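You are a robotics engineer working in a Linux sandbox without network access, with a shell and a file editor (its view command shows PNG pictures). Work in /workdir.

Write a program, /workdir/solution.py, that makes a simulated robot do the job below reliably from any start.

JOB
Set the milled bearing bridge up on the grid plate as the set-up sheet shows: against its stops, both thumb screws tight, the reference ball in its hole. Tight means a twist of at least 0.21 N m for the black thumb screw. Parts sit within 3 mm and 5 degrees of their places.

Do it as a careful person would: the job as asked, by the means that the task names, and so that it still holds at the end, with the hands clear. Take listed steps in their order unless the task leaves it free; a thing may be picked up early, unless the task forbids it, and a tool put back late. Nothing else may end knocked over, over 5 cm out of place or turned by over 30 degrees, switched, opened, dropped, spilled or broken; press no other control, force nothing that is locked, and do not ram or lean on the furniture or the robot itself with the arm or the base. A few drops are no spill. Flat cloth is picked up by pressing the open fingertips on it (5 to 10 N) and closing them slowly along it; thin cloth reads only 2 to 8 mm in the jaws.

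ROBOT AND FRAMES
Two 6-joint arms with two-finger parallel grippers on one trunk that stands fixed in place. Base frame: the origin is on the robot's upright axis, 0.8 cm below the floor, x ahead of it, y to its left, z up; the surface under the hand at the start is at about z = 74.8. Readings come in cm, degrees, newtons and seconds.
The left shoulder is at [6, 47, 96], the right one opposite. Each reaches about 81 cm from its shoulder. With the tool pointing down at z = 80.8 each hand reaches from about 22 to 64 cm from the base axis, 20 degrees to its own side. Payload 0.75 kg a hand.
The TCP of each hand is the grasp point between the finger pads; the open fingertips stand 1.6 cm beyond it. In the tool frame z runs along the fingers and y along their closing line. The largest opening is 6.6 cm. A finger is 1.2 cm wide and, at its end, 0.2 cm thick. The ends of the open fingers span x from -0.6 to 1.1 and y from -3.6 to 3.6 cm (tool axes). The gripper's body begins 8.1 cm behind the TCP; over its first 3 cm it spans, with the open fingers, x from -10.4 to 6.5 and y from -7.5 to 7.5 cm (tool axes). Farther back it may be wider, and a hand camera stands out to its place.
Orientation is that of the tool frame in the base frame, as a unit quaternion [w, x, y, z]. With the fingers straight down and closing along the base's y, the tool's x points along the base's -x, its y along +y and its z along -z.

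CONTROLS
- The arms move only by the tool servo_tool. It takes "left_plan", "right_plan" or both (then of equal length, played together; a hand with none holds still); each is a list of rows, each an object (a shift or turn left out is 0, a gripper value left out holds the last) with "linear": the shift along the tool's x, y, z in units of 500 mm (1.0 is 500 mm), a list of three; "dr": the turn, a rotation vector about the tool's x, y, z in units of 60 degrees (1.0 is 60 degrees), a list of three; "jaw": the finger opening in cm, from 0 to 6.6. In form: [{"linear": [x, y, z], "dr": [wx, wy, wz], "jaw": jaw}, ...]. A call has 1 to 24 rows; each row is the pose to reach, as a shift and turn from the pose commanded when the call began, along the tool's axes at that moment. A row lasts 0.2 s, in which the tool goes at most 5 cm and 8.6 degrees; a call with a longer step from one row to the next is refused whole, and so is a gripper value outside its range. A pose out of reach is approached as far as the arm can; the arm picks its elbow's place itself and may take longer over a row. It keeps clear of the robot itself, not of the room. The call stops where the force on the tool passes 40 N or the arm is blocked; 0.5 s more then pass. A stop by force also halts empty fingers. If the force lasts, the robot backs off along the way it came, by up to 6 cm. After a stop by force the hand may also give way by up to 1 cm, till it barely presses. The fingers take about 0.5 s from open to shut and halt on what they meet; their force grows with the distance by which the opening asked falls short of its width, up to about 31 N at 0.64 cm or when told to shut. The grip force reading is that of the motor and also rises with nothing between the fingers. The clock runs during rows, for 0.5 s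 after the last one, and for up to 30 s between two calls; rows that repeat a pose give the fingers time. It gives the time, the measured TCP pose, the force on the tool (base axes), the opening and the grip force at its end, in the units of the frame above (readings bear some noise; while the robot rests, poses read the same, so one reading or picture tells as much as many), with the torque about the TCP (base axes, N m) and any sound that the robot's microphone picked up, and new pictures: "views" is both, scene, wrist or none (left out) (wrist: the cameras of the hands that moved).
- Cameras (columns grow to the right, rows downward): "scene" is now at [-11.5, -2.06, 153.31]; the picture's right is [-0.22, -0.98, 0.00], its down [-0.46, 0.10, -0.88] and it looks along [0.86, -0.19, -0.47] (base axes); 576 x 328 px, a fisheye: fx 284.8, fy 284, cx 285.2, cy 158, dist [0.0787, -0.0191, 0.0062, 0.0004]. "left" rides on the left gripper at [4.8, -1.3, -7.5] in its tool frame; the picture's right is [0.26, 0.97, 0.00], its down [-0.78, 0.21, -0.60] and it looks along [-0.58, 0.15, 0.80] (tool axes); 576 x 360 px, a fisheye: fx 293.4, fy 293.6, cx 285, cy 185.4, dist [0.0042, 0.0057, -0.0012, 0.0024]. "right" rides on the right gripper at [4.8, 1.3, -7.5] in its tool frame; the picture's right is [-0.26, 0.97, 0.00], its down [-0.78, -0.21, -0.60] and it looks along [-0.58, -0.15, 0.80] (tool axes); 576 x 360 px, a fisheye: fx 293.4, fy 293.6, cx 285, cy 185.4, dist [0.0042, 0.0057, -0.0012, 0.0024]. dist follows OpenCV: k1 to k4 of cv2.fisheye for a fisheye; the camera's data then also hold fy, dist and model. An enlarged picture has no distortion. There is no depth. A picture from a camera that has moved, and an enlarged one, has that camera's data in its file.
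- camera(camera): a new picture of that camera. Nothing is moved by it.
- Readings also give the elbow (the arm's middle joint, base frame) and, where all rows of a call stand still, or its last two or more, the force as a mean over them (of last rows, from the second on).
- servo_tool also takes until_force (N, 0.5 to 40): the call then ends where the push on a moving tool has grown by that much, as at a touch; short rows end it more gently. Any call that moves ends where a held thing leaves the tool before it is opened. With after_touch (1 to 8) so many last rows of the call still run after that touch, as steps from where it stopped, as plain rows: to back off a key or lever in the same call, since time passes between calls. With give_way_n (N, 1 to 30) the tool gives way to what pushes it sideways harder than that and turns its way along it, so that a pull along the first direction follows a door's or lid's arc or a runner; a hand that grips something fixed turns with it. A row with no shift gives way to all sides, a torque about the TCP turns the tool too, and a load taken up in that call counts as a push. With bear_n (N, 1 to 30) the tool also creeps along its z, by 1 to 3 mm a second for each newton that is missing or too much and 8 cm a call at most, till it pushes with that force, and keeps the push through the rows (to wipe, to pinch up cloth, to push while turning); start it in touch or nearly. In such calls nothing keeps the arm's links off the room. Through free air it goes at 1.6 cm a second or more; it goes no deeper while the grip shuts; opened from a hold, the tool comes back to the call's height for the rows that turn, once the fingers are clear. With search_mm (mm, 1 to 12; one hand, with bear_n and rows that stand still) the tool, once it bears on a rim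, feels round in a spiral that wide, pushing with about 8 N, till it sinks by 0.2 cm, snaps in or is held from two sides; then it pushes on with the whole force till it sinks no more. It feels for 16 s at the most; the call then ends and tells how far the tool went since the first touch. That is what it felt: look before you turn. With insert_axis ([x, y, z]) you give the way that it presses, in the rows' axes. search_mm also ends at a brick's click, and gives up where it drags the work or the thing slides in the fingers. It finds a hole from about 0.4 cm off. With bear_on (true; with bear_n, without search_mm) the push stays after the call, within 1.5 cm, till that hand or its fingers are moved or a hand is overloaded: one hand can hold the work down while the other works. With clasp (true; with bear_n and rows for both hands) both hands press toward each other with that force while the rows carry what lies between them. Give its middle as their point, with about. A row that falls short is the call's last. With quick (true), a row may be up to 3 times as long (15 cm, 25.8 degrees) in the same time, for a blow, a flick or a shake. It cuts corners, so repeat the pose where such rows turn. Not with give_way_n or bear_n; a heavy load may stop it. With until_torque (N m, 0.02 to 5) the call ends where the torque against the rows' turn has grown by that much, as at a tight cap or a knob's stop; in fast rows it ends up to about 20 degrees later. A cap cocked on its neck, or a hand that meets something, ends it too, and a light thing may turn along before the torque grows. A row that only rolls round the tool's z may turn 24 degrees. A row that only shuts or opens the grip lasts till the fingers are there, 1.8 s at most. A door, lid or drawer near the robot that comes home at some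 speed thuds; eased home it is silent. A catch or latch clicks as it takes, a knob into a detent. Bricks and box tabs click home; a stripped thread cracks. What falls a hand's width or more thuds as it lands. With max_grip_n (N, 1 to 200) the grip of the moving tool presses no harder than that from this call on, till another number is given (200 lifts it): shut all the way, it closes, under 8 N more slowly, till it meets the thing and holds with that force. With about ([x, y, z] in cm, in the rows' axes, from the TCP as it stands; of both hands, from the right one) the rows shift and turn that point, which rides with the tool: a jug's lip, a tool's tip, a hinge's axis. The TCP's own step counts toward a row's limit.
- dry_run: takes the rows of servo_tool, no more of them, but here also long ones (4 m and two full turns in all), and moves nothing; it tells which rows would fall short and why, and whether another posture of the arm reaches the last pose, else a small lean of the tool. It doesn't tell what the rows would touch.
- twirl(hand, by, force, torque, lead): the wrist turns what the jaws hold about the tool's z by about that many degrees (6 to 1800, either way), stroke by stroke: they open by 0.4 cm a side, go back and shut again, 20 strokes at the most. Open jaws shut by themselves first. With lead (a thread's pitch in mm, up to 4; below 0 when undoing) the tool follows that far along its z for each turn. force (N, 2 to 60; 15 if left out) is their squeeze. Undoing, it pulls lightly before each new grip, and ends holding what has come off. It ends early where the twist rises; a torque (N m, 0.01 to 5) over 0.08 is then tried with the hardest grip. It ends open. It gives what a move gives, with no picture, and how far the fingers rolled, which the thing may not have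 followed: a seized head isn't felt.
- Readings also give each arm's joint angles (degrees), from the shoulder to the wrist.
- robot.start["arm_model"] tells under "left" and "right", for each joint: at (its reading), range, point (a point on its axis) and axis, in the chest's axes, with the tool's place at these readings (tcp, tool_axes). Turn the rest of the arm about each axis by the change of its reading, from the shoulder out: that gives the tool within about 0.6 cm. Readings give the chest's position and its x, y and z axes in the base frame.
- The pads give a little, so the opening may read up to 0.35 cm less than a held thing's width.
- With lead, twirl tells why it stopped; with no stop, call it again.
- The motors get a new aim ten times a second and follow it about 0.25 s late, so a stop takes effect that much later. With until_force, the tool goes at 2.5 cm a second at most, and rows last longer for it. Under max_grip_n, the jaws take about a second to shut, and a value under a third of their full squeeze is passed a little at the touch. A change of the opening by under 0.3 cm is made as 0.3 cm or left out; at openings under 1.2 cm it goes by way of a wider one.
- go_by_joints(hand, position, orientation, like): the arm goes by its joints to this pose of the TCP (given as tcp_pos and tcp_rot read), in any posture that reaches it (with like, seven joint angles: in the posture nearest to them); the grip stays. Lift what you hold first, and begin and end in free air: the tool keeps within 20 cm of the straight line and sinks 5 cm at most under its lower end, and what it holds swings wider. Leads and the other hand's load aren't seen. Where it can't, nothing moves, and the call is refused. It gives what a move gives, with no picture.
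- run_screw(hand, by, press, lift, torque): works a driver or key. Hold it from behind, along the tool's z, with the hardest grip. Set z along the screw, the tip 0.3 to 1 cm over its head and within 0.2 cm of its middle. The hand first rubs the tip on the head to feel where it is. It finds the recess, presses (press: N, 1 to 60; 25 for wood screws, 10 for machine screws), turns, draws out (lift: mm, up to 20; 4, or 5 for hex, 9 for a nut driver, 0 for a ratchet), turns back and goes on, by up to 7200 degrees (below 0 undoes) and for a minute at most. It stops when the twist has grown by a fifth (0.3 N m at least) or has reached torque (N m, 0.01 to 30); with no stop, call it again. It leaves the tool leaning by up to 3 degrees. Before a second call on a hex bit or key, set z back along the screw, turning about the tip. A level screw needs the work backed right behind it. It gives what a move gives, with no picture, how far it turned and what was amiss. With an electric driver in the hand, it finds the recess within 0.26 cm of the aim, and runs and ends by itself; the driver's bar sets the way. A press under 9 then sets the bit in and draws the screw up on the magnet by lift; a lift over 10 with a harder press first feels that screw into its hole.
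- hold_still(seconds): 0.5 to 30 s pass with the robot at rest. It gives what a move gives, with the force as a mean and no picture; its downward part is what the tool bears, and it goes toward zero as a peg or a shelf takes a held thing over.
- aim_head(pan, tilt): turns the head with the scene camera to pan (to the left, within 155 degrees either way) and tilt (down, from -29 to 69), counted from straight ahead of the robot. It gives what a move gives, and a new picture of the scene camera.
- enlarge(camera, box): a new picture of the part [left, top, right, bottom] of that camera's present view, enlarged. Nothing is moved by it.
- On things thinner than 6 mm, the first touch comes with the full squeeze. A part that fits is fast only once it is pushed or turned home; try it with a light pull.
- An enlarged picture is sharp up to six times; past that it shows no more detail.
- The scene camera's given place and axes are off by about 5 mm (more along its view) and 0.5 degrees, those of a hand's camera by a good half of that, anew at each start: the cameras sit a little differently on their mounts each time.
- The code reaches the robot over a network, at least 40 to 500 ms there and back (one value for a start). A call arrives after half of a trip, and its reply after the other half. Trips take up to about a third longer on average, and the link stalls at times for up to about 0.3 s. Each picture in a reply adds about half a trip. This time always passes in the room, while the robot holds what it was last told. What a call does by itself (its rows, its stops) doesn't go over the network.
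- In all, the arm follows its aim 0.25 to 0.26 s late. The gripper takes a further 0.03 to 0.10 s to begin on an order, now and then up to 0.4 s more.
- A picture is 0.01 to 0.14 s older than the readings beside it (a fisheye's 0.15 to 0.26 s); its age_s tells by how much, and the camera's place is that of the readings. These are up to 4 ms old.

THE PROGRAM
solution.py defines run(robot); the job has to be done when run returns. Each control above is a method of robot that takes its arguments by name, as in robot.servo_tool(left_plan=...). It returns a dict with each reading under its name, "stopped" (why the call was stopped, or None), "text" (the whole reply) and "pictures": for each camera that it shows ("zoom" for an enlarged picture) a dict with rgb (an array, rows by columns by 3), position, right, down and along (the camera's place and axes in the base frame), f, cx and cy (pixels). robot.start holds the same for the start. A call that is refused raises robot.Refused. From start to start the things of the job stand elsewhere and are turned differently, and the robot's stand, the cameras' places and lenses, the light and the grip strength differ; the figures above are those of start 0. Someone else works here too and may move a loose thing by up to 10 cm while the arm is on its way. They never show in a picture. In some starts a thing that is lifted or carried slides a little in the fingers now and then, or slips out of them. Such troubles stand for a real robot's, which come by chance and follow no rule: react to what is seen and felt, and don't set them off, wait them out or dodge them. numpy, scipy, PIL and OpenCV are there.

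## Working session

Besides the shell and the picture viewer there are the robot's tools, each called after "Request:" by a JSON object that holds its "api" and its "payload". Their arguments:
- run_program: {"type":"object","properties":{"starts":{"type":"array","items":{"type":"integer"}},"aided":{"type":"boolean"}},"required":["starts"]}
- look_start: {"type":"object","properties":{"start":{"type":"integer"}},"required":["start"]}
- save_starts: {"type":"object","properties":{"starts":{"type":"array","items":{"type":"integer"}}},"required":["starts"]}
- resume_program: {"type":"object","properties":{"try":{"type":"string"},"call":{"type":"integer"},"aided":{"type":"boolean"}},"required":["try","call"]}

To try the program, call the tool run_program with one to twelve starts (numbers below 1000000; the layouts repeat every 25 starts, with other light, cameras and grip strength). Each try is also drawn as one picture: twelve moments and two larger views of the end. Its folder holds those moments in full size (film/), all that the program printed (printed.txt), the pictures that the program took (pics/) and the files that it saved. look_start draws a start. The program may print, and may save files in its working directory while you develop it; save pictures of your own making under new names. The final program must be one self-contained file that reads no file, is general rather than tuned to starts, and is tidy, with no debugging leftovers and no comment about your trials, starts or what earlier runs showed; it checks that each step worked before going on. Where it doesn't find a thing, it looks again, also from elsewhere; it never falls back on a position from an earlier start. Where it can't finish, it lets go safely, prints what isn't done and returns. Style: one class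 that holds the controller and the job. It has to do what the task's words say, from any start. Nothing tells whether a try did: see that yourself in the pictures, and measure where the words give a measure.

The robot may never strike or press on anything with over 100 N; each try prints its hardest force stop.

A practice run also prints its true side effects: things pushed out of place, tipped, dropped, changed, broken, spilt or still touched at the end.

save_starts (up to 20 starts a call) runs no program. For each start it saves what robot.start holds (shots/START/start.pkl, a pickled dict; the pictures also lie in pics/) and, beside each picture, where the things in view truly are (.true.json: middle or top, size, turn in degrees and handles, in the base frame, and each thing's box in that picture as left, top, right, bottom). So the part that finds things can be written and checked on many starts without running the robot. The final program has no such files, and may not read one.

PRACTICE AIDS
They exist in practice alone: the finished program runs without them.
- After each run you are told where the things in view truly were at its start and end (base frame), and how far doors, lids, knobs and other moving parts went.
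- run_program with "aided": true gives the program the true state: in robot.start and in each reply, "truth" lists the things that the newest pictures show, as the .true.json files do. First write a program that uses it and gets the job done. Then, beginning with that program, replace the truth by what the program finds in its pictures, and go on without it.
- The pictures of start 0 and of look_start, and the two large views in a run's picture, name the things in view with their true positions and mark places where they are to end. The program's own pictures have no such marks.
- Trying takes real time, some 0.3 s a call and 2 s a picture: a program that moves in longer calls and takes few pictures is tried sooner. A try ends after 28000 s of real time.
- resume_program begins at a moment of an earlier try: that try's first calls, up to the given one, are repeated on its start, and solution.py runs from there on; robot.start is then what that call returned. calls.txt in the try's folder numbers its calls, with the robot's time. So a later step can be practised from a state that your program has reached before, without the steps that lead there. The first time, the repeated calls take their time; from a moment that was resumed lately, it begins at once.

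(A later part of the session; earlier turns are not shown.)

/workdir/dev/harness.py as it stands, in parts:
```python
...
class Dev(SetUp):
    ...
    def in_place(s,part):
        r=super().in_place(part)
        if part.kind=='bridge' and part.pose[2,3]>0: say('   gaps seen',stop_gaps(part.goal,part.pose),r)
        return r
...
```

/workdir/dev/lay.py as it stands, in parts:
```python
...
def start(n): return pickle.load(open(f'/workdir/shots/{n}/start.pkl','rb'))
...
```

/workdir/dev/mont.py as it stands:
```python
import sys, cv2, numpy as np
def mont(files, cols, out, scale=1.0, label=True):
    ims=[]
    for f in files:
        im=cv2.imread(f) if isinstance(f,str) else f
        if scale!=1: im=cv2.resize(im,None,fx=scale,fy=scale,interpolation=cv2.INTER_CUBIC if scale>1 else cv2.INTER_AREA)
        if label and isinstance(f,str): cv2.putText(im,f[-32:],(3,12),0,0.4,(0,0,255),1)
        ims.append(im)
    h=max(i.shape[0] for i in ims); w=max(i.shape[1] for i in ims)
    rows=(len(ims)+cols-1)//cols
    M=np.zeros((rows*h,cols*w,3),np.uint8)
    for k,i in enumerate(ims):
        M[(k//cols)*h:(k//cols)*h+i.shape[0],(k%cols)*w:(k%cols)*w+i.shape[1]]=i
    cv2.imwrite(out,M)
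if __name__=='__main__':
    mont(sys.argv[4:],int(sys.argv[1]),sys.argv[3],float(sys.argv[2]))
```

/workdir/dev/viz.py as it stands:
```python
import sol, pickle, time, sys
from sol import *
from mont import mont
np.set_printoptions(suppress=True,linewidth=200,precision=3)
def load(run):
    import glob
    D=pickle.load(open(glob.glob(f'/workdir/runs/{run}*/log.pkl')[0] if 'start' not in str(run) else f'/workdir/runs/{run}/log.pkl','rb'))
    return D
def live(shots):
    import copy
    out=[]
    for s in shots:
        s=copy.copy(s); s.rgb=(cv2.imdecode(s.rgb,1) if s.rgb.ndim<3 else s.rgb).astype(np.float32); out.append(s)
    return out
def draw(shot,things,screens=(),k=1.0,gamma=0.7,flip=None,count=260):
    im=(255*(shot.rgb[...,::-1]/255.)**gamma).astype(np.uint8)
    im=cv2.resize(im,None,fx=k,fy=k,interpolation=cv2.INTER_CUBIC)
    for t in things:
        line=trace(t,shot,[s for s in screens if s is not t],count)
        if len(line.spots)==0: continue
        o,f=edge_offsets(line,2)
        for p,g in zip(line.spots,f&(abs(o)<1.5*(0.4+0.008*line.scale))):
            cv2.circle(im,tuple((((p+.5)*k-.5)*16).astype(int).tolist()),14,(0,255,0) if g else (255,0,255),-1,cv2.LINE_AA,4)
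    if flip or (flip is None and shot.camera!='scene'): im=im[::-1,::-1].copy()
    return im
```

```bash
cd /workdir && grep -n "#87 TROUBLE" /tmp/t0.txt; n=$(grep -n "#87 TROUBLE" /tmp/t0.txt | cut -d: -f1); sed -n "$((n-16)),$((n+22))p" /tmp/t0.txt | cut -c1-220; echo; grep -B6 -A32 "#231 TROUBLE" runs/025_start10/trace.txt | grep -v "fit.* find" | cut -c1-200; ls runs/025_start0 runs/025_start0/film; cat dev/show.py dev/pg.py
```

```text
45:#87 TROUBLE RuntimeError: the left arm was stopped: stopped in row 1 (left hand): the force on the tool passed its limit at 40 N (the readings are from after the stop); the commanded pose is now the measured one
   grid (16, 0.19) shift [-0.   -0.02 -0.12]
   fit[4] hand support pose [ 4.38 -0.07  2.63] d [-0.05 -0.11  0.03] [-0.6  0.2 -0.1] merit 0.93
  #73 settle [-0.14  0.11  0.23] [ 0.01 -0.02 -0.09] turn [-0.1 -0.2 -0. ] q [-41.  61.  46.  -3.  35.   8.] gap 1.45 F [ 4.  3. -1.]
  #74 dip 0.85 [-0.06 -0.08 -0.65] tip [ 4.59  0.   -0.16] gap 1.45 F [2. 2. 0.]
  #75 dip 0.56 [ 0.02  0.01 -0.01] tip [ 4.61  0.01 -0.17] gap 1.45 F [9. 6. 2.]
  #76 settle [ 0.01  0.06 -0.  ] turn [-0.2 -0.1  0.1] q [-41.  60.  48.  -3.  34.   9.] gap 1.45 F [-12.  -7.  -1.]
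  #77 dip 0.78 [-0.01 -0.08 -0.51] tip [ 4.43 -0.12 -0.11] gap 1.45 F [11.  7. -2.]
  #78 dip 0.61 [-0.07  0.03 -0.25] tip [ 4.35 -0.1  -0.36] gap 1.45 F [-7. -3.  1.]
  #79 jaws 3.0 [-0.04 -0.02 -0.04] gap 2.95 F [-12.  -8.   1.]
   fit[5] spot support pose [ 4.42 -0.05 -0.16] d [-0.08 -0.05 -0.16] [ 0.3 -0.3  0.1] merit 0.98
CHECKPOINT 1 call 81 t 183.0
#81 TAKE support left tilt 30 width 1.6 cost 0.1 [-33.8  -3.3  -0.3   0.    0.   -1.7]
   fit[6] spot support pose [-33.84  -3.26  -0.26] d [-0.03  0.05  0.04] [-0.  -0.3 -0.4] merit 0.94
  #85 settle [-0.09 -0.   -0.07] turn [-0.2  0.1 -0.1] q [ -1.  28. 107. -37.  55. 122.] gap 2.95 F [ 0.  4. -2.]
  #86 sink [0.02 0.01 0.07] gap 2.95 F [-1. -3. -0.]
   !!#87 servo_tool stopped in row 1 (left hand): the force on the tool passed its limit a []
#87 TROUBLE RuntimeError: the left arm was stopped: stopped in row 1 (left hand): the force on the tool passed its limit at 40 N (the readings are from after the stop); the commanded pose is now the measured one
  #88 jaws 3.0 [0. 0. 0.] gap 3.02 F [ 0.  2. -0.]
#90 TAKE support left tilt 38 width 1.6 cost 0.4 [-33.8  -3.3  -0.3   0.   -0.3 -22.1]
   fit[7] spot support pose [-33.8   -3.15  -0.29] d [ 0.04  0.11 -0.03] [ 0.1  0.5 -0.4] merit 0.95
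  #95 settle [-0.  -0.2 -0. ] turn [ 0.1 -0.3 -0.1] q [ -29.   41.   87.   30.   82. -141.] gap 3.02 F [-1. -1. -2.]
  #96 sink [-0.08  0.01  0.07] gap 3.02 F [ 3.  3. -3.]
  #97 jaws 0 [-0.   -0.04 -0.  ] gap 1.45 F [3. 3. 0.]
#98 PUT support [-1.5 -3.   0.   0.   0.   0. ]
   grid (18, 0.14) shift [ 0.1  -0.    0.04]
   fit[8] hand support pose [-1.48 -2.93  2.62] d [-0.03 -0.04 -0.04] [ 0.3  0.4 -0.2] merit 0.92
  #104 settle [0.07 0.05 0.03] turn [ 0.2 -0.1  0. ] q [-36.  49.  71. -37.  32.  58.] gap 1.45 F [-5. -3. -1.]
  #105 dip 0.84 [-0.14 -0.06 -0.79] tip [-1.56 -3.05 -0.41] gap 1.45 F [ 1.  2. -3.]
  #106 jaws 3.0 [-0.02  0.01 -0.01] gap 2.95 F [ 2.  1. -2.]
   fit[9] spot support pose [-1.48 -2.98 -0.02] d [ 0.01  0.02 -0.02] [ 0.1 -0.1 -1.8] merit 0.97
CHECKPOINT 2 call 108 t 245.4
#108 TAKE pin left tilt 30 width 1.2 cost 0.1 [-25.4   1.5  -0.3   0.    0.    0.2]
   fit[10] spot pin pose [-25.38   1.48  -0.31] d [ 0.02  0.01 -0.01] [-0.1  0.3  0.1] merit 0.95
  #111 settle [-0.   -0.02 -0.15] turn [ 0.   0.2 -0. ] q [-12.  29. 101. -38.  39.  83.] gap 2.55 F [ 1.  2. -1.]
  #112 sink [ 0.   -0.02  0.11] gap 2.55 F [-0.  0.  1.]
  #113 jaws 0 [0.02 0.07 0.03] gap 1.02 F [ 0.  1. -0.]
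#114 PUT pin [-4.5  3.   0.   0.   0.   0. ]
   grid (22, 0.22) shift [0.04 0.03 0.02]
   fit[11] hand pin pose [-4.55  2.96  2.6 ] d [-0.05 -0.05  0.01] [ 0.5 -0.7 -0. ] merit 0.95

#225 TAKE clamp right tilt 30 width 2.0 cost 0.1 [21.5  0.3 -0.3  0.   0.  -0.1]
   fit[27] spot clamp pose [21.46  0.38 -0.22] d [-0.   -0.    0.06] [2.  0.6 0.2] merit 0.80
  #228 settle [-0.04 -0.12  0.06] turn [ 0.2 -0.2  0.1] q [ 10.  50.  60.  33.  70. -93.] gap 3.46 F [-1.  5. -2.]
  #229 sink [ 0.01 -0.01 -0.03] gap 3.46 F [-0. -1. -2.]
  #230 jaws 0 [-0.01  0.   -0.  ] gap 1.95 F [-1. 20.  1.]
   !!#231 servo_tool stopped in row 10 (right hand): the held thing left the tool; the comm []
#231 TROUBLE RuntimeError: the right arm was stopped: stopped in row 10 (right hand): the held thing left the tool; the commanded pose is now the measured one
  #232 jaws 3.4 [0.   0.02 0.  ] gap 3.39 F [-1.  9.  1.]
  #236 found scene clamp [21.53  0.36 -0.26  0.49  0.19  0.59]
#236 TAKE clamp right tilt 30 width 2.0 cost 0.8 [21.5  0.4 -0.3  0.5  0.2  0.6]
   fit[33] spot clamp pose [21.52  0.28 -0.21] d [ 0.01 -0.07  0.04] [-0.2  0.4 -0. ] merit 0.78
  #240 settle [-0.06 -0.05 -0.01] turn [ 0.3 -0.2  0.2] q [ 10.  51.  57.  33.  73. -92.] gap 3.39 F [-0. -1. -0.]
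  #241 sink [-0.02 -0.05  0.03] gap 3.39 F [-1.  9. -1.]
  #242 jaws 0 [-0.01  0.04  0.  ] gap 1.95 F [-1.  9. -0.]
#243 PUT clamp [-4.5 -6.   0.   0.   0.   0. ]
   grid None shift [0. 0. 0.]
   fit[34] hand clamp pose [-4.51 -6.07  2.23] d [ 0.01 -0.11 -0.44] [ 0.3  2.1 -0.1] merit 0.86
  #248 settle [ 0.02 -0.01  0.02] turn [ 0.1 -0.1  0.2] q [ 38.  61.  38.  26.  69. -59.] gap 1.95 F [ 5. -8. -2.]
  #249 dip 0.84 [ 0.05 -0.07 -0.27] tip [-4.54 -5.96  0.11] gap 1.95 F [ 15. -21.  -0.]
  #250 dip 0.87 [-0.02  0.13 -0.11] tip [-4.61 -5.8   0.01] gap 1.95 F [-10.  18.   8.]
  #251 settle [-0.04  0.02  0.26] turn [ 0.2 -0.   0.1] q [ 38.  60.  39.  26.  69. -60.] gap 1.95 F [  7. -13.  -2.]
  #252 dip 0.62 [ 0.03 -0.1  -0.37] tip [-4.36 -6.01 -0.24] gap 1.95 F [ 0. -1. -2.]
  #253 dip 0.55 [ 0.02 -0.02 -0.09] tip [-4.34 -6.06 -0.33] gap 1.95 F [ 10. -16.  -2.]
  #254 sink [0.01 0.06 0.55] gap 1.95 F [ 12. -19.   0.]
  #255 jaws 3.4 [-0.05  0.08 -0.1 ] gap 3.46 F [-7. 11.  0.]
   fit[35] spot clamp pose [-4.32 -5.95  0.03] d [ 0.25  0.05 -0.07] [1.1 2.6 0.7] merit 0.83
#257 TAKE clamp left tilt 38 width 2.0 cost 0.4 [-4.3 -6.   0.   1.1  2.6  0.7]
   fit[36] spot clamp pose [-4.52 -5.94  0.09] d [-0.15  0.05 -0.03] [-0.7  2.1  0.4] merit 0.85
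  #265 settle [-0.47  0.45  0.14] [-0.08  0.09  0.57] turn [-0.3 -0.5 -0.1] q [-43.  60.  43. -22.  54.  60.] gap 3.36 F [18. 17. -3.]
  #266 sink [-0.29  0.13 -0.27] gap 3.36 F [-3. -3. -2.]
  #267 jaws 0 [ 0.04 -0.18 -0.02] gap 1.95 F [-3. -4. -0.]
#268 PUT clamp [-10.5   0.    0.    0.    0.    0. ]
   grid (10, 0.3) shift [ 0.05 -0.06  0.03]
   fit[37] hand clamp pose [-10.73   0.29   2.67] d [-0.01  0.06  0.02] [-0.9 -1.   1.1] merit 0.84
runs/025_start0:
calls.txt
cp_0.pkl
cp_1.pkl
cp_2.pkl
cp_3.pkl
cp_4.pkl
cp_5.pkl
cp_6.pkl
cp_7.pkl
cp_8.pkl
cp_p.pkl
film
film.png
log.pkl
pics
printed.txt
solution.py
trace.txt

runs/025_start0/film:
00_0s.png
01_39s.png
02_80s.png
03_125s.png
04_179s.png
05_257s.png
06_328s.png
07_454s.png
08_631s.png
09_781s.png
10_915s.png
11_1050s.png
from viz import *
D=load(sys.argv[1]); K=[k for k in D['keep'] if 'pose' in k]
sel=eval(sys.argv[2]) if len(sys.argv)>2 else range(len(K))
which=int(sys.argv[3]) if len(sys.argv)>3 else -1
sc=float(sys.argv[4]) if len(sys.argv)>4 else 0.66
ims=[]
for i in sel:
    k=K[i]; s=live(k['shots'])[which]; im=draw(s,[body(SHAPES[k["kind"]],k['pose'])],k.get('screens',()),k=sc,count=120)
    cv2.putText(im,f"{i} #{k['n']} {k['tag']}",(3,14),0,0.5,(0,0,255),1); ims.append(im)
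mont(ims,min(len(ims),int(1920/ims[0].shape[1])),'/tmp/m.png')
import sys,json,glob; sys.path.insert(0,'dev')
from viz import *
def pic(path):
    d=json.load(open(path.replace('.png','.json'))); d['rgb']=cv2.imread(path)[...,::-1]; s=picture(d); s.pose=s.given; s.camera='scene'; return s
if __name__=='__main__':
  for f in sorted(glob.glob('runs/0[12]*/pics/003_scene.png')):
    s=pic(f); g=plate_guesses(s,75.5)
    print(f[5:18],[tuple(six(x)[[0,1,5]].round().astype(int).tolist()) for x in g[:5]])
```

```bash
cd /workdir && ls runs/025_start0/pics | awk -F_ '$1>=304 && $1<=370' | grep png | tr '\n' ' '; cat dev/viz.py; grep -A3 "fit.* find" /tmp/t0.txt | grep "merit 0.[5-9]" | head -20 | cut -c1-150
```

```text
305_zoom.png 307_zoom.png 314_right.png 315_zoom.png 321_zoom.png 324_zoom.png 331_right.png 332_zoom.png 338_zoom.png 344_zoom.png 354_zoom.png 355_zoom.png 356_zoom.png 357_zoom.png 358_zoom.png 359_zoom.png 360_zoom.png 363_left.png 366_left.png 370_right.png import sol, pickle, time, sys
from sol import *
from mont import mont
np.set_printoptions(suppress=True,linewidth=200,precision=3)
def load(run):
    import glob
    D=pickle.load(open(glob.glob(f'/workdir/runs/{run}*/log.pkl')[0] if 'start' not in str(run) else f'/workdir/runs/{run}/log.pkl','rb'))
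    return D
def live(shots):
    import copy
    out=[]
    for s in shots:
        s=copy.copy(s); s.rgb=(cv2.imdecode(s.rgb,1) if s.rgb.ndim<3 else s.rgb).astype(np.float32); out.append(s)
    return out
def draw(shot,things,screens=(),k=1.0,gamma=0.7,flip=None,count=260):
    im=(255*(shot.rgb[...,::-1]/255.)**gamma).astype(np.uint8)
    im=cv2.resize(im,None,fx=k,fy=k,interpolation=cv2.INTER_CUBIC)
    for t in things:
        line=trace(t,shot,[s for s in screens if s is not t],count)
        if len(line.spots)==0: continue
        o,f=edge_offsets(line,2)
        for p,g in zip(line.spots,f&(abs(o)<1.5*(0.4+0.008*line.scale))):
            cv2.circle(im,tuple((((p+.5)*k-.5)*16).astype(int).tolist()),14,(0,255,0) if g else (255,0,255),-1,cv2.LINE_AA,4)
    if flip or (flip is None and shot.camera!='scene'): im=im[::-1,::-1].copy()
    return im
   fit[47] find screw pose [-18.45  -1.76  -0.8 ] d [0.13 0.04 0.03] [ 0.5  0.4 -3. ] merit 0.55
   fit[48] find screw pose [-18.58  -3.56   1.08] d [ 0.12 -0.18 -0.12] [ 1.1  1.3 -1.6] merit 0.51
   fit[54] find screw pose [-18.54  -3.73   1.08] d [ 0.13 -0.31 -0.19] [-0.9 -1.4 -6.2] merit 0.52
   fit[55] find screw pose [-18.54  -1.53  -0.98] d [ 0.11 -0.17 -0.13] [ 1.2  0.9 -1. ] merit 0.52
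   fit[67] find screw pose [-18.49  -1.78  -0.87] d [ 0.07  0.13 -0.06] [-0.1 -0.3  0.2] merit 0.54
   fit[78] find screw pose [23.36  6.24  1.27] d [ 0.08 -0.01  0.01] [-0.5 -1.   5.9] merit 0.53
   fit[80] find screw pose [-12.45   5.92   1.12] d [-0.21 -0.05 -0.11] [-0.  -0.2 -1.4] merit 0.59
   fit[92] find screw pose [-18.46  -1.77  -0.82] d [0.12 0.03 0.02] [ 0.8  0.6 -3.2] merit 0.54
   fit[93] find screw pose [-18.58  -3.68   1.05] d [ 0.15 -0.27 -0.14] [ 1.5  1.5 -3.5] merit 0.50
   fit[98] find screw pose [-18.52  -1.57  -0.97] d [ 0.15 -0.2  -0.13] [ 1.1  0.8 -1.6] merit 0.52
   fit[115] find screw pose [-12.46   5.89   1.21] d [-0.18  0.11 -0.03] [-0.1 -0.1 -2.5] merit 0.62
   fit[125] find screw pose [-18.49  -1.83  -0.88] d [ 0.09 -0.04 -0.04] [ 1.   0.7 -2.8] merit 0.58
   fit[126] find screw pose [-18.23  -3.69   1.24] d [ 0.21  0.01 -0.01] [-0.4 -0.4 -4.7] merit 0.53
   fit[136] find screw pose [-18.46  -1.81  -0.86] d [ 0.14 -0.   -0.02] [ 1.2  0.7 -4. ] merit 0.51
   fit[137] find screw pose [-18.25  -3.57   1.11] d [ 0.16 -0.2  -0.14] [-0.5 -0.6 -4.6] merit 0.52
   fit[146] find screw pose [-18.57  -3.7    1.08] d [ 0.1  -0.28 -0.19] [-1.  -1.3 -6. ] merit 0.53
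   fit[147] find screw pose [-18.52  -1.57  -0.97] d [ 0.16 -0.21 -0.13] [ 0.6  0.5 -1.5] merit 0.52
   fit[156] find screw pose [-18.53  -1.85  -0.81] d [-0.4   0.07 -0.02] [-0.8 -1.2 -0.2] merit 0.55
   fit[163] find screw pose [-12.41   5.97   1.2 ] d [-0.19  0.11 -0.03] [-0.1 -0.1 -2.3] merit 0.59
   fit[174] find screw pose [-18.41  -1.84  -0.86] d [ 0.2  -0.02 -0.03] [ 0.7  0.3 -5. ] merit 0.53
```

View /workdir/runs/025_start0/film.png

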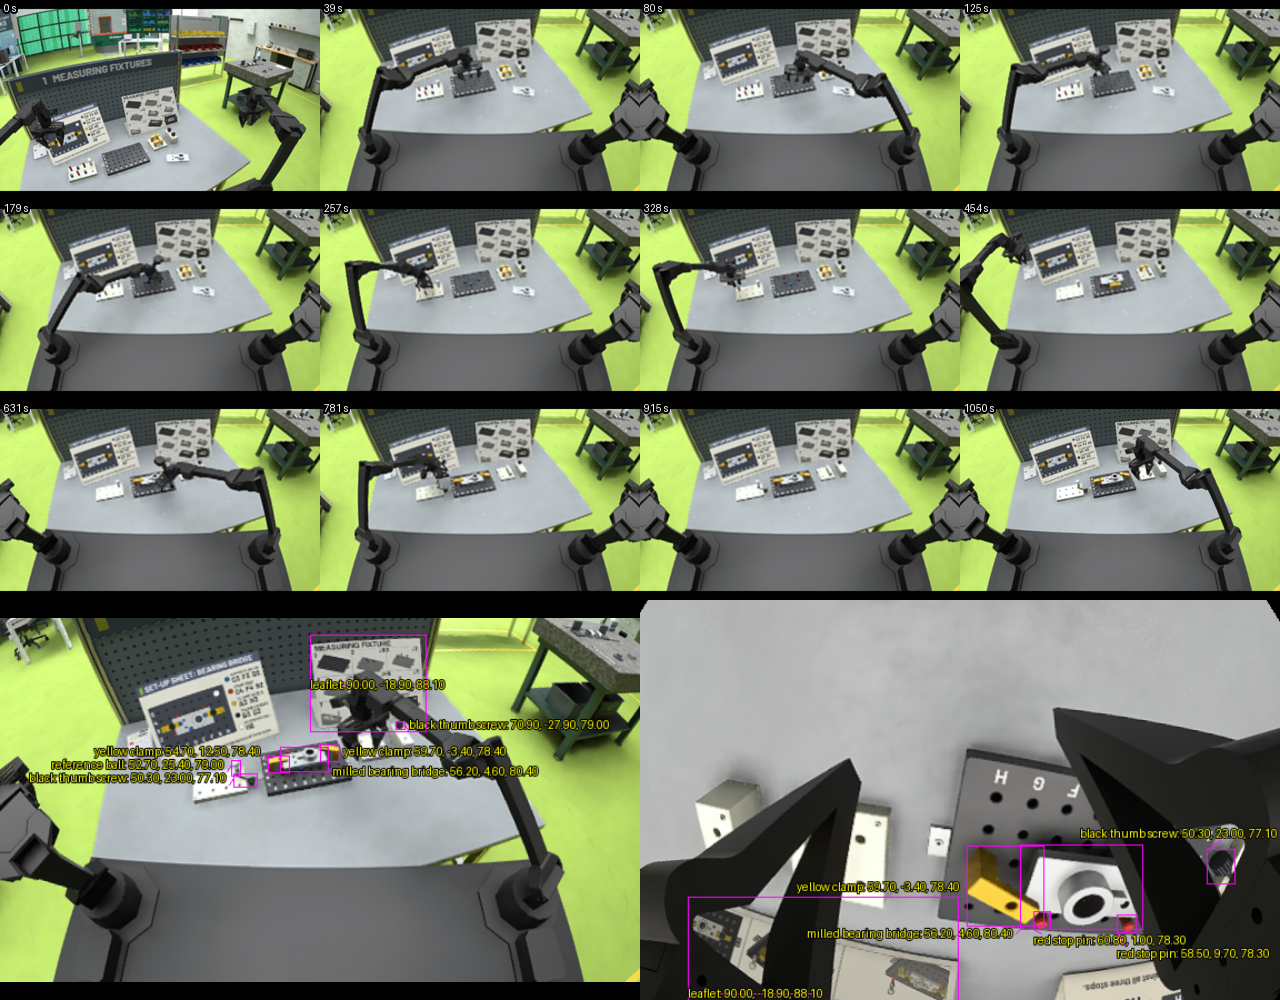

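```bash
cd /workdir && cat runs/025_start12/printed.txt | tail -5; cat runs/025_start12/calls.txt | cut -c1-300 | head; python3 - <<'E'
import pickle,sys,glob
sys.path.insert(0,'dev')
from sol import *
np.set_printoptions(suppress=True,precision=0,linewidth=200)
for f in sorted(glob.glob('shots/*/start.pkl'),key=lambda f:int(f.split('/')[1])):
    s=pickle.load(open(f,'rb'))
    a=np.array(s['left_joint angles']); b=np.array(s['right_joint angles'])
    print(f.split('/')[1],a,b,np.array(s['left_tcp_pos']),np.array(s['right_tcp_pos']),np.array(s['head pan, tilt']))
E
python3 dev/show.py 025_start0 "[125,132,135,80]" -1 0.9
```

```text
              ^^^^^^^^^^^^^^^^^^^^^^^^^^^^^^^^^^^^^^^^^^^^^^^^^^^^^^^^^^^^^^^^^^^^^^^^^^^
  File "solution.py", line 732, in call
    raise RuntimeError(f"{control} was refused: {refusal}") from refusal
RuntimeError: go_by_joints was refused: it found no way there; nothing moved

1 3.3 s go_by_joints
0 [23.  1.  0. 85. -0. 94. 22.] [-25.   2.   0.  92.   0.  88. -25.] [ 39.  33. 108.] [ 39. -62. 104.] [-13.  28.]
1 [30.  3.  0. 88.  0. 90. 29.] [-33.   2.   0.  95.  -0.  85. -33.] [ 38.  29. 105.] [ 36. -67. 102.] [-3. 32.]
2 [23. 15.  0. 84.  0. 82. 23.] [-33.   2.   0.  89.   0.  91. -33.] [45. 30. 99.] [ 36. -67. 106.] [15. 62.]
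3 [24.  6.  0. 92.  0. 82. 23.] [-26.   2.   0.  90.  -0.  90. -26.] [ 41.  32. 101.] [ 39. -63. 105.] [23. 66.]
4 [41.  9.  0. 86.  0. 85. 41.] [-32.   2.   0.  91.   0.  88. -32.] [ 36.  21. 102.] [ 37. -66. 104.] [-3. 36.]
5 [  0. -52.   0. 158.  -0.  63.   0.] [  0. -51.   0. 158.  -0.  63.  -0.] [19. 47. 91.] [ 19. -47.  91.] [-56.  65.]
6 [42. 13.  0. 80.  0. 88. 42.] [-42.   3.   0.  98.   0.  81. -42.] [ 37.  19. 102.] [ 33. -71. 100.] [18. 51.]
7 [42. 11.  0. 85.  0. 85. 41.] [42. 15.  0. 85.  0. 81. 42.] [ 37.  20. 101.] [ 37. -18.  99.] [-31.  47.]
8 [41.  8.  0. 86. -0. 87. 41.] [53. 23.  0. 64. -0. 94. 53.] [ 36.  21. 103.] [ 34.  -9. 103.] [-5. 69.]
9 [34.  3.  0. 88.  0. 90. 33.] [45. 24.  0. 73.  0. 84. 45.] [ 37.  26. 105.] [ 39. -14.  97.] [-25.  69.]
10 [41.  7.  0. 84.  0. 90. 40.] [52. 18.  0. 73. -0. 91. 52.] [ 36.  21. 104.] [ 33. -12. 103.] [-12.  30.]
11 [66. 44.  0. 42.  0. 95. 65.] [-72.   2.   0. 103.   0.  76. -72.] [29. -3. 95.] [ 17. -81.  98.] [-42.  32.]
12 [38. -5.  0. 93. -0. 93. 38.] [56. 35.  0. 58.  0. 88. 56.] [ 32.  27. 107.] [35. -4. 96.] [10. 43.]
13 [ 32.   0.   0. 101.   0.  80.  31.] [56. 36.  0. 49.  0. 97. 56.] [ 36.  29. 100.] [ 35.  -4. 100.] [ 8. 56.]
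14 [  0. -52.   0. 158.  -0.  63.   0.] [ -0. -52.   0. 158.   0.  63.   0.] [19. 47. 91.] [ 19. -47.  91.] [-34.  36.]
15 [-33.   2.   0.  88.   0.  92. -33.] [40.  5.  0. 92.  0. 84. 40.] [ 37.  67. 106.] [ 35. -23. 102.] [-16.  32.]
16 [ 30.  -2.   0. 108.  -0.  74.  29.] [ 62.  27.   0.  50.   0. 104.  62.] [35. 31. 98.] [ 28.  -5. 107.] [-22.  42.]
17 [26. 12.  0. 81.  0. 89. 26.] [-34.   2.   0.  87.  -0.  93. -34.] [ 43.  29. 103.] [ 36. -67. 106.] [-2. 68.]
18 [40.  6.  0. 92.  0. 83. 40.] [-33.   3.   0. 101.   0.  77. -33.] [ 35.  22. 101.] [ 36. -67.  98.] [18. 41.]
19 [43. 16.  0. 83.  0. 83. 42.] [54. 26.  0. 70.  0. 84. 54.] [38. 18. 99.] [34. -8. 97.] [-30.  61.]
20 [  0. -51.   0. 158.  -0.  63.   0.] [ -0. -52.   0. 158.   0.  63.   0.] [19. 47. 91.] [ 18. -47.  91.] [-37.  69.]
21 [39.  2.  0. 88.  0. 90. 39.] [-32.   2.   0.  91.  -0.  89. -32.] [ 34.  24. 105.] [ 37. -66. 104.] [ 1. 31.]
22 [26.  6.  0. 94.  0. 81. 26.] [-29.   2.   0.  92.  -0.  88. -29.] [ 40.  30. 100.] [ 38. -65. 104.] [20. 31.]
23 [41. 10.  0. 84.  0. 87. 41.] [54. 26.  0. 71.  0. 84. 54.] [ 37.  20. 102.] [34. -8. 97.] [-31.  58.]
24 [40.  5.  0. 86. -0. 90. 40.] [55. 33.  0. 52.  0. 96. 55.] [ 35.  22. 105.] [ 35.  -5. 101.] [18. 42.]
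25 [53. 22.  0. 70.  0. 88. 53.] [41. 10.  0. 80.  0. 91. 41.] [ 34.  10. 100.] [ 37. -20. 105.] [-10.  33.]
26 [50.  5.  0. 81.  0. 94. 50.] [55. 31.  0. 59.  0. 91. 55.] [ 31.  18. 107.] [35. -6. 99.] [-19.  43.]
27 [42. 13.  0. 88.  0. 81. 42.] [54. 27.  0. 59.  0. 94. 54.] [37. 19. 99.] [ 34.  -8. 102.] [-1. 55.]
28 [ 29.  -9.   0. 105.   0.  84.  29.] [63. 33.  0. 51.  0. 97. 63.] [ 33.  32. 103.] [ 29.  -2. 101.] [-10.  68.]
29 [ -0. -52.   0. 158.   0.  63.  -0.] [ -0. -52.   0. 158.   0.  63.  -0.] [19. 47. 91.] [ 19. -47.  91.] [-28.  61.]
30 [  0. -52.   0. 158.  -0.  63.   0.] [  0. -51.   0. 158.  -0.  63.  -0.] [19. 47. 91.] [ 19. -47.  91.] [-58.  69.]
31 [19. 11.  0. 82.  0. 88. 19.] [-29.   5.   0. 105.   0.  72. -28.] [ 45.  34. 103.] [ 38. -64.  95.] [ 8. 43.]
32 [39.  1.  0. 90.  0. 90. 39.] [54. 23.  0. 63.  0. 95. 53.] [ 34.  24. 105.] [ 34.  -9. 103.] [-18.  68.]
33 [31.  9.  0. 88. -0. 84. 31.] [56. 33.  0. 61.  0. 87. 55.] [ 40.  26. 101.] [35. -5. 96.] [-26.  43.]
34 [41.  7.  0. 83.  0. 91. 40.] [-40.  22.   0.  71.  -0.  88. -40.] [ 36.  22. 105.] [ 42. -77. 100.] [-22.  43.]
35 [34. 13.  0. 87.  0. 81. 34.] [ 62.  26.   0.  54.   0. 100.  62.] [41. 24. 99.] [ 28.  -5. 105.] [14. 69.]
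36 [-46.   2.   0.  98.  -0.  82. -46.] [52. 19.  0. 67.  0. 95. 52.] [ 31.  73. 101.] [ 33. -11. 104.] [-13.  62.]
37 [29.  6.  0. 84. -0. 90. 29.] [-31.   3.   0.  99.   0.  80. -30.] [ 40.  28. 105.] [ 37. -65. 100.] [ 9. 59.]
38 [ -0. -51.   0. 158.   0.  63.   0.] [ -0. -52.   0. 158.   0.  63.   0.] [19. 47. 91.] [ 19. -47.  91.] [-54.  44.]
39 [19. 15.  0. 85.  0. 81. 19.] [54. 25.  0. 68.  0. 88. 54.] [46. 33. 98.] [34. -8. 99.] [-2. 61.]
40 [39.  2.  0. 89. -0. 90. 39.] [63. 29.  0. 55.  0. 96. 62.] [ 34.  24. 105.] [ 29.  -3. 102.] [ 7. 47.]
41 [ -0. -51.   0. 158.   0.  63.  -0.] [ -0. -51.   0. 158.   0.  63.   0.] [19. 47. 91.] [ 19. -47.  91.] [-53.  35.]
42 [19. 12.  0. 85.  0. 84. 19.] [55. 32.  0. 51.  0. 98. 55.] [ 45.  33. 100.] [ 35.  -6. 102.] [-17.  48.]
43 [38. -3.  0. 92.  0. 92. 38.] [-33.   2.   0.  92.   0.  88. -33.] [ 33.  26. 107.] [ 36. -67. 104.] [ 0. 33.]
44 [43. 15.  0. 81.  0. 85. 42.] [54. 28.  0. 69.  0. 85. 54.] [ 38.  18. 100.] [34. -8. 97.] [-5. 61.]
```

View /tmp/m.png

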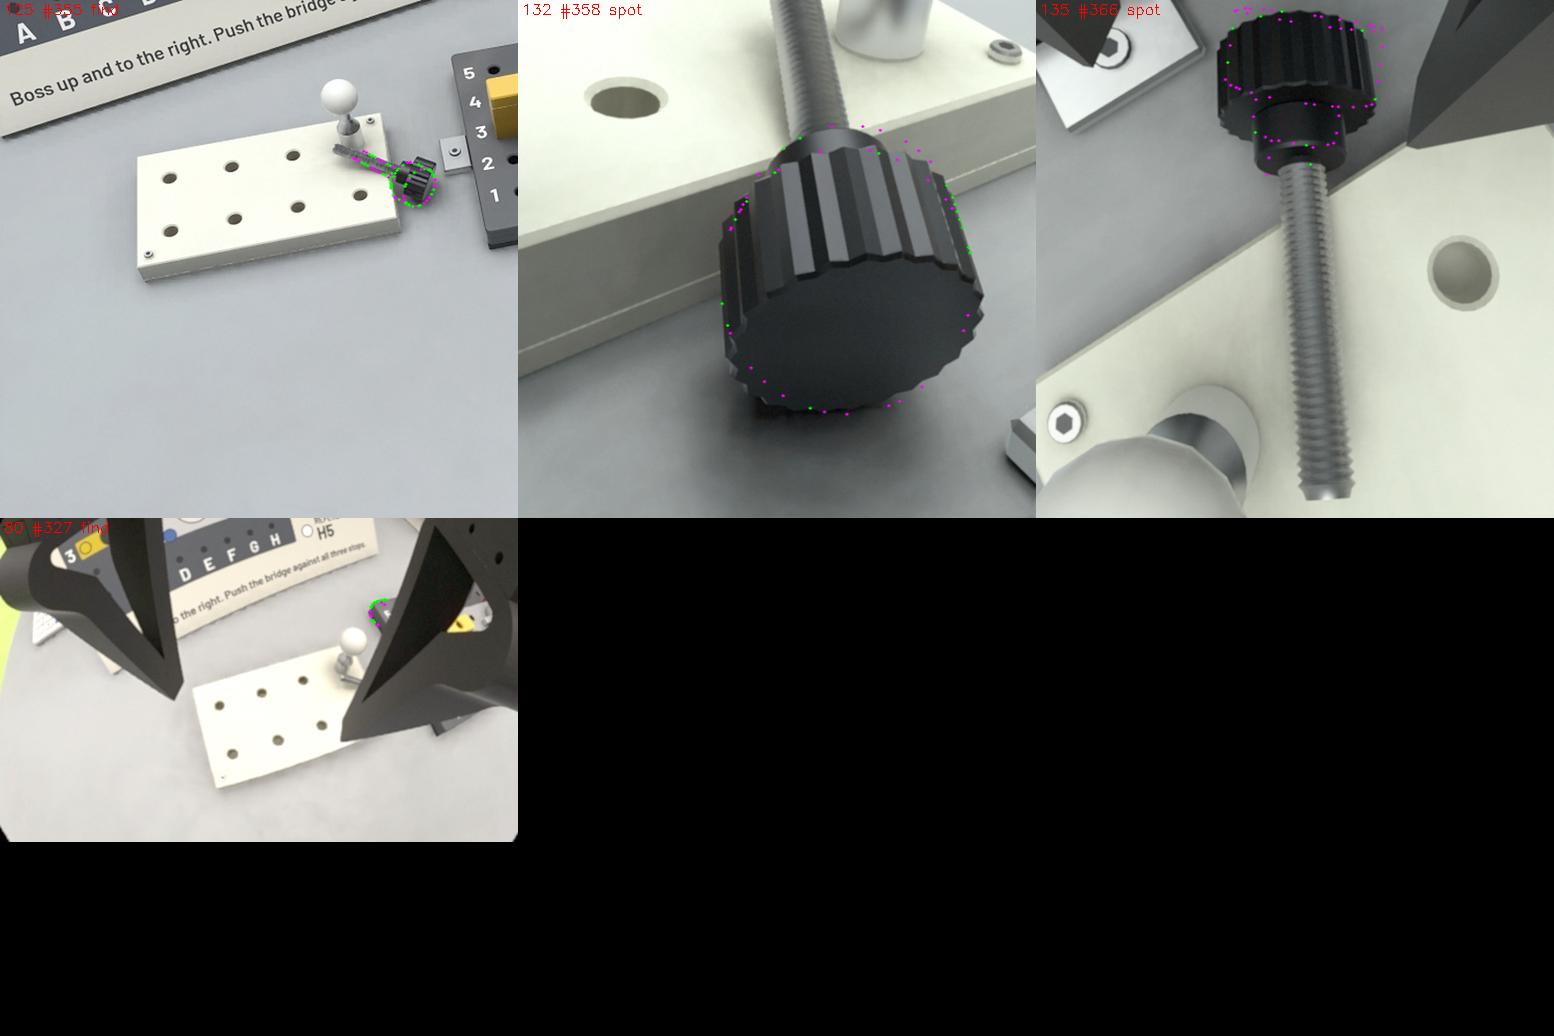

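```bash
cd /workdir && cat dev/fin.py; cat > dev/brm.py <<'E'
import sys,glob,pickle; sys.path.insert(0,'dev')
from sol import *
np.set_printoptions(suppress=True,precision=2,linewidth=220)
for f in sorted(glob.glob('runs/%s*/log.pkl'%sys.argv[1])):
    D=pickle.load(open(f,'rb')); B=D['state']['base']
    if B is None: continue
    cps=[int(l.split()[3]) for l in open(f.replace('log.pkl','trace.txt')) if l.startswith('CHECKPOINT')]
    if len(cps)<8: continue
    last=None; out=[]; first=None
    for e in D['log']:
        if e['n']<cps[7]-2: continue
        for t in e['r'].get('truth',[]):
            if 'bridge' in t['name']:
                c=np.r_[B[:3,:3]@t['centre'],t['yaw']]
                if first is None: first=last=c
                if np.abs(c-last)[:3].max()>0.05 or abs(c[3]-last[3])>0.6: out.append('s%d#%d %s'%(np.searchsorted(cps,e['n'])-1,e['n'],(c-first).round(2))); last=c
    print(f[5:18],[l.strip()[10:] for l in open(f.replace('log.pkl','trace.txt')) if 'gaps seen' in l][-1:],*out[:8])
E
python3 dev/brm.py '02[45]'
```

```text
# final accuracy from the last truth of aided runs
import sys,glob; sys.path.insert(0,'dev')
from viz import *
np.set_printoptions(precision=2)
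NAMES={'support':'blue support','pin':'red stop pin','bridge':'milled bearing bridge','clamp':'yellow clamp','screw':'black thumb screw','ball':'reference ball'}
def judge(T,base=None):
    goal=[(k,at(g,SHAPES[k].middle),g) for k,_,g in SHEET]
    def errs(base):
        out=[]
        for k,c,g in goal:
            cand=[t for t in T if t['name']==NAMES[k]]
            if not cand: out.append(None); continue
            t=min(cand,key=lambda t:length(at(base,t['centre'])-c)); out.append((k,at(base,t['centre']),c,t,g))
        return [o for o in out if o]
    if base is None:
        b=[t for t in T if 'bridge' in t['name']][0]; base=frame([-0.05,-0.5,3.6])@inverse(frame(b['centre'],rot('z',b['yaw'])))
    for _ in range(2):
        E=[e for e in errs(base) if e[0] in ('support','ball','screw','pin') and length(e[1]-e[2])<3]
        A=np.array([e[1] for e in E]);B=np.array([e[2] for e in E]); a=(A-A.mean(0))[:,:2]@[1,1j]; b=(B-B.mean(0))[:,:2]@[1,1j]
        base=frame(B.mean(0),rot('z',np.degrees(np.angle((b*np.conj(a)).sum()))))@frame(-A.mean(0))@base
    E=errs(base); s=[]
    for k,p,c,t,g in E:
        yaw=wrap(t['yaw']+bearing(base[:3,0])-bearing(g[:3,0]))
        if k in ('bridge','clamp'): s.append('%s %s yaw %.0f t%d'%(k[:2],p-c,yaw,t['tilt']))
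    r=[e for e in E if e[0] not in ('bridge','clamp')]
    return 'n%d round max %.2f tilt %d | '%(len(E),max(length(e[1]-e[2]) for e in r),max(e[3]['tilt'] for e in r))+' | '.join(s)
if __name__=='__main__':
  for f in sorted(glob.glob('runs/%s_start*/log.pkl'%sys.argv[1])):
    d=pickle.load(open(f,'rb'))
    try: print(f.split('/')[1],judge(max((e['r']['truth'] for e in d['log'][-3:]),key=len),d['state']['base']))
    except Exception as e: print(f.split('/')[1],'-')
024_start2/lo ['[-0.03 -0.08  0.11] True'] s9#401 [-0.1   0.01  0.    0.  ] s10#500 [-0.1   0.01 -0.1   0.  ]
024_start3/lo ['[-0.    0.11  0.  ] True'] s8#281 [0. 0. 0. 1.] s9#390 [0. 0. 0. 0.] s9#400 [0.  0.  0.1 0. ] s10#500 [0. 0. 0. 0.]
024_start4/lo ['[-0.02 -0.    0.02] True'] s9#385 [ 0.  0.  0. -1.] s9#386 [0. 0. 0. 0.] s9#389 [ 0.  0.  0. -1.] s10#498 [-0.01 -0.1   0.   -1.  ] s10#499 [ 0.  0.  0. -1.] s10#501 [-0.01 -0.1   0.   -1.  ]
024_start8/lo ['[ 0.02 -0.05  0.04] True'] s7#251 [0.01 0.1  0.   0.  ] s7#252 [0. 0. 0. 0.] s8#286 [0.01 0.1  0.   0.  ] s10#493 [ 0.01  0.1  -0.1   0.  ]
024_start9/lo ['[ 0.05 -0.08 -0.04] True'] s10#521 [0.  0.  0.1 0. ] s10#522 [0. 0. 0. 0.] s10#523 [0.  0.  0.1 0. ] s10#525 [0. 0. 0. 0.] s10#526 [-0.1  0.   0.1  0. ] s10#528 [-0.1  0.   0.   0. ]
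025_start0/lo ['[0.02 0.01 0.01] True']
025_start10/l ['[-0.04 -0.16 -0.11] True'] s7#278 [-0.1   0.01  0.    0.  ] s9#437 [0. 0. 0. 0.] s9#444 [-0.1   0.01  0.    0.  ] s9#445 [-0.1   0.01  0.1   0.  ] s9#446 [-0.1   0.01  0.    0.  ] s9#448 [-0.1   0.01  0.1   0.  ] s10#483 [-0.1   0.01  0.    0.  ] s10#484 [-0.1   0.01  0.1   0.  ]
025_start112/ ['[0.01 0.07 0.06] True'] s8#191 [-0.06  0.08  0.    0.  ] s8#192 [0. 0. 0. 0.] s8#193 [-0.06  0.08  0.    0.  ]
025_start15/l ['[ 0.09 -0.15 -0.12] True']
025_start25/l ['[ 0.05 -0.05 -0.04] True']
025_start3/lo ['[ 0.03 -0.02 -0.02] True'] s9#381 [0.  0.  0.1 0. ] s10#408 [-0.02 -0.1   0.1   0.  ] s10#421 [-0.02 -0.1   0.    0.  ] s10#424 [0. 0. 0. 0.] s10#427 [-0.02 -0.1   0.    0.  ] s10#455 [-0.02 -0.1   0.1   0.  ] s10#457 [-0.02 -0.1   0.    0.  ] s10#458 [-0.02 -0.1   0.1   0.  ]
025_start6/lo ['[-0.07 -0.15  0.01] True']
```

```bash
cd /workdir && awk '/#41[0-9] stroke/,/CHECKPOINT 10/' runs/025_start112/trace.txt | grep -E "stroke|TROUBLE|fit|TURN" | cut -c1-150; echo; for n in 3 25 6; do grep -B9 -E "CHECKPOINT (9|10) " <(grep -E "stroke|CHECKPOINT" runs/025_start$n/trace.txt) | awk '/stroke/{printf "%s%s/%s:%s ",$3,substr($4,1,1),$6,$(NF-1)} /CHECK/{print ""}'; done; grep -h "found scene" runs/025_start{3,6,10,15}/trace.txt | cut -c1-250 | head -24
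```

```text
    #412 stroke 0.22 False turned -69 [-0.05 -0.31  0.09] 32.8 [(-132.0, 78.3)]
    #415 stroke 0.22 False turned -68 [ 0.06 -0.4   0.15] 33.0 [(-137.0, 78.3)]
    #418 stroke 0.22 True turned -17 [-0.01 -0.32 -0.18] 33.1 [(-138.0, 78.3)]
    #423 stroke 0.44 False turned -67 [ 0.   -0.17  0.29] 33.5 [(-141.0, 78.3)]
    #426 stroke 0.44 False turned -67 [ 0.11 -0.27  0.32] 32.8 [(-145.0, 78.3)]
    #429 stroke 0.22 True turned -20 [-0.04 -0.33 -0.14] 32.6 [(-145.0, 78.3)]
    #434 stroke 0.44 False turned -67 [-0.08 -0.28  0.46] 33.1 [(-147.0, 78.3)]
    #437 stroke 0.44 False turned -67 [ 0.22 -0.35  0.32] 33.5 [(-149.0, 78.3)]
    #440 stroke 0.22 False turned -68 [ 0.21 -0.34  0.28] 33.2 [(-151.0, 78.3)]
    #443 stroke 0.22 False turned -68 [ 0.07 -0.28  0.21] 32.8 [(-152.0, 78.3)]
    #446 stroke 0.22 False turned -68 [-0.08 -0.34  0.31] 33.2 [(-153.0, 78.3)]
    #449 stroke 0.22 False turned -68 [-0.08 -0.35  0.33] 33.5 [(-155.0, 78.3)]
    #452 stroke 0.22 False turned -69 [-0.03 -0.32  0.05] 32.6 [(-156.0, 78.3)]
    #455 stroke 0.22 False turned -69 [ 0.04 -0.25  0.05] 33.0 [(-157.0, 78.3)]
   fit[55] spot screw pose [7.41 0.04 4.04] d [-0.07  0.02 -0.16] [-0.7 -1.2 -0.6] merit 0.66
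   fit[56] spot screw pose [7.41 0.04 3.98] d [-0.05  0.03 -0.22] [-0.8 -1.8 -0.8] merit 0.66
   fit[57] spot screw pose [7.4  0.04 3.99] d [ 0.   -0.   -0.05] [-0.2 -0.4 -0.4] merit 0.64
#459 TROUBLE RuntimeError: the screw did not come tight on its clamp
#462 TURN right [166.34  96.34] tilt 5
   fit[58] spot screw pose [7.4  0.02 3.97] d [ 0.03 -0.03 -0.06] [-0.3 -1.5  0. ] merit 0.65
   fit[59] spot screw pose [7.42 0.01 3.97] d [ 0.05 -0.04 -0.07] [-0.6 -2.  -0.2] merit 0.65
   fit[60] spot screw pose [ 7.43 -0.01  3.98] d [ 0.04 -0.05  0.01] [-1.  -0.5  0.9] merit 0.65
    #468 stroke 0.22 True turned -5 [-0.08 -0.42 -0.15] 33.3 [(-157.0, 78.3)]
    #473 stroke 0.44 False turned -68 [-0.01 -0.3   0.2 ] 32.9 [(-158.0, 78.3)]
    #476 stroke 0.44 False turned -68 [ 0.04 -0.31  0.15] 32.9 [(-159.0, 78.3)]
    #479 stroke 0.22 False turned -67 [ 0.08 -0.35  0.22] 32.7 [(-160.0, 78.3)]
    #482 stroke 0.22 True turned -15 [-0.21 -0.35 -0.15] 33.0 [(-160.0, 78.3)]
    #487 stroke 0.44 False turned -67 [-0.1  -0.16  0.36] 32.9 [(-161.0, 78.3)]
    #490 stroke 0.44 False turned -68 [ 0.05 -0.36  0.26] 33.1 [(-162.0, 78.3)]
    #493 stroke 0.22 False turned -68 [ 0.12 -0.34  0.23] 32.8 [(-162.0, 78.3)]
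    #496 stroke 0.22 False turned -67 [ 0.11 -0.33  0.27] 33.1 [(-163.0, 78.3)]
    #499 stroke 0.22 True turned -17 [ 0.18 -0.28 -0.08] 33.2 [(-163.0, 78.3)]
   fit[61] spot screw pose [ 7.41 -0.01  4.05] d [-0.05 -0.02 -0.15] [-0.3 -1.9 -0.1] merit 0.63
   fit[62] spot screw pose [ 7.39 -0.05  4.01] d [-0.09 -0.11 -0.19] [-2.6 -1.1 -2.5] merit 0.62
   fit[63] spot screw pose [ 7.42 -0.02  4.05] d [ 0.02 -0.01 -0.  ] [-0.3 -0.5  0.3] merit 0.66

0.22F/-70:[(61.0, 0.22F/-71:[(-13.0, 0.22T/-25:[(-37.0, 0.44F/-68:[(-50.0, 0.44F/-68:[(-54.0, 0.22T/-3:[(-55.0, 0.44F/-68:[(-58.0, 0.44F/-69:[(-61.0, 0.22T/-5:[(-61.0, 
0.22F/-70:[(41.0, 0.22F/-70:[(-30.0, 0.22T/-16:[(-39.0, 0.44F/-69:[(-44.0, 0.44F/-69:[(-49.0, 0.22T/-23:[(-50.0, 0.44F/-69:[(-55.0, 0.44F/-69:[(-58.0, 0.22T/-16:[(-58.0, 
0.22F/-70:[(-36.0, 0.22F/-69:[(-66.0, 0.22T/-20:[(-68.0, 0.44F/-69:[(-74.0, 0.44F/-70:[(-78.0, 0.22T/-4:[(-78.0, 0.44T/-34:[(-80.0, 0.44F/-69:[(-84.0, 0.22T/-14:[(-85.0, 
0.22F/-70:[(11.0, 0.22F/-70:[(-64.0, 0.22T/-16:[(-80.0, 0.44T/-34:[(-92.0, 0.44T/-14:[(-97.0, 0.22T/-11:[(-97.0, 0.44T/-18:[(-99.0, 0.44T/-16:[(-100.0, 0.22T/-5:[(-100.0, 
0.22F/-56:[(-21.0, 0.22F/-55:[(-64.0, 0.22T/-10:[(-64.0, 0.44F/-56:[(-69.0, 0.44T/-18:[(-70.0, 0.22T/-15:[(-71.0, 0.44F/-56:[(-75.0, 0.44T/-23:[(-75.0, 0.22T/-4:[(-75.0, 
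0.22F/-70:[(27.0, 0.22F/-70:[(-45.0, 0.22T/-51:[(-92.0, 0.44F/-69:[(-101.0, 0.44T/-23:[(-104.0, 0.22T/-3:[(-104.0, 0.44F/-69:[(-109.0, 0.44F/-69:[(-112.0, 0.22T/-31:[(-112.0, 
  #42 found scene support [-29.62   1.51  -0.3    0.     0.    -1.95] [-33.82  -3.29  -0.31   0.     0.    -1.93] [-25.42  -3.29  -0.31   0.     0.     1.08]
  #42 found scene pin [-29.61  -3.32  -0.3    0.     0.    -2.35] [-25.41   1.48  -0.3    0.     0.     1.24] [-33.81   1.48  -0.3    0.     0.    -0.19]
  #42 found scene ball [-21.23   1.54  -0.3    0.     0.     0.65]
  #43 found scene clamp [21.41  0.38 -0.29  0.    0.   -0.08] [21.41  5.79 -0.3   0.    0.   -0.35]
  #43 found scene screw [34.98  0.33  3.39  0.    0.   -0.07] [34.99  5.74  3.39  0.    0.   -0.43]
  #43 found scene bridge [ 16.67 -20.56  -2.06   0.     0.   -17.79]
  #42 found scene clamp [21.5   5.74 -0.3   0.    0.   -1.01]
  #43 found scene support [-29.59   1.45  -0.31   0.     0.    -1.5 ] [-33.8   -3.37  -0.3    0.     0.    -1.93] [-25.38  -3.38  -0.3    0.     0.     1.78]
  #43 found scene pin [-29.59  -3.39  -0.31   0.     0.    -1.77] [-33.8    1.42  -0.3    0.     0.    -3.1 ] [-25.38   1.42  -0.3    0.     0.     3.16]
  #43 found scene ball [-21.17   1.46  -0.31   0.     0.    -0.13]
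  #44 found scene clamp [21.48  0.36 -0.29  0.    0.   -0.18]
  #44 found scene screw [35.04  5.72  3.39  0.    0.    0.5 ] [35.02  0.28  3.4   0.    0.    0.03]
  #44 found scene bridge [ 16.51 -21.76  -2.06   0.     0.   -17.63]
  #42 found scene support [-29.62   1.46  -0.3    0.     0.    -0.36] [-33.83  -3.34  -0.31   0.     0.     1.62] [-25.41  -3.34  -0.3    0.     0.    -1.3 ]
  #42 found scene pin [-33.82   1.43  -0.29   0.     0.    -2.21] [-29.62  -3.38  -0.3    0.     0.     0.1 ] [-25.41   1.45  -0.31   0.     0.    -0.84]
  #42 found scene ball [-21.21   1.49  -0.31   0.     0.     1.06]
  #43 found scene clamp [21.47  5.74 -0.3   0.    0.   -0.17] [21.47  0.33 -0.3   0.    0.   -0.11]
  #43 found scene screw [35.05  0.26  3.4   0.    0.   -0.09] [35.05  5.67  3.4   0.    0.   -0.06]
  #43 found scene bridge [ 24.44 -22.21  -2.07   0.     0.    10.59]
  #236 found scene clamp [21.53  0.36 -0.26  0.49  0.19  0.59]
  #40 found scene bridge [ 15.07 -18.12  -2.04   0.     0.   -25.9 ]
  #41 found scene support [-29.63   1.46  -0.3    0.     0.    -1.25] [-33.83  -3.34  -0.31   0.     0.     1.57] [-25.42  -3.35  -0.31   0.     0.    -1.67]
  #41 found scene pin [-25.42   1.43  -0.3    0.     0.    -3.76] [-33.83   1.45  -0.31   0.     0.     2.35] [-29.62  -3.38  -0.3    0.     0.     1.26]
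  #41 found scene ball [-21.22   1.49  -0.3    0.     0.     0.52]
```

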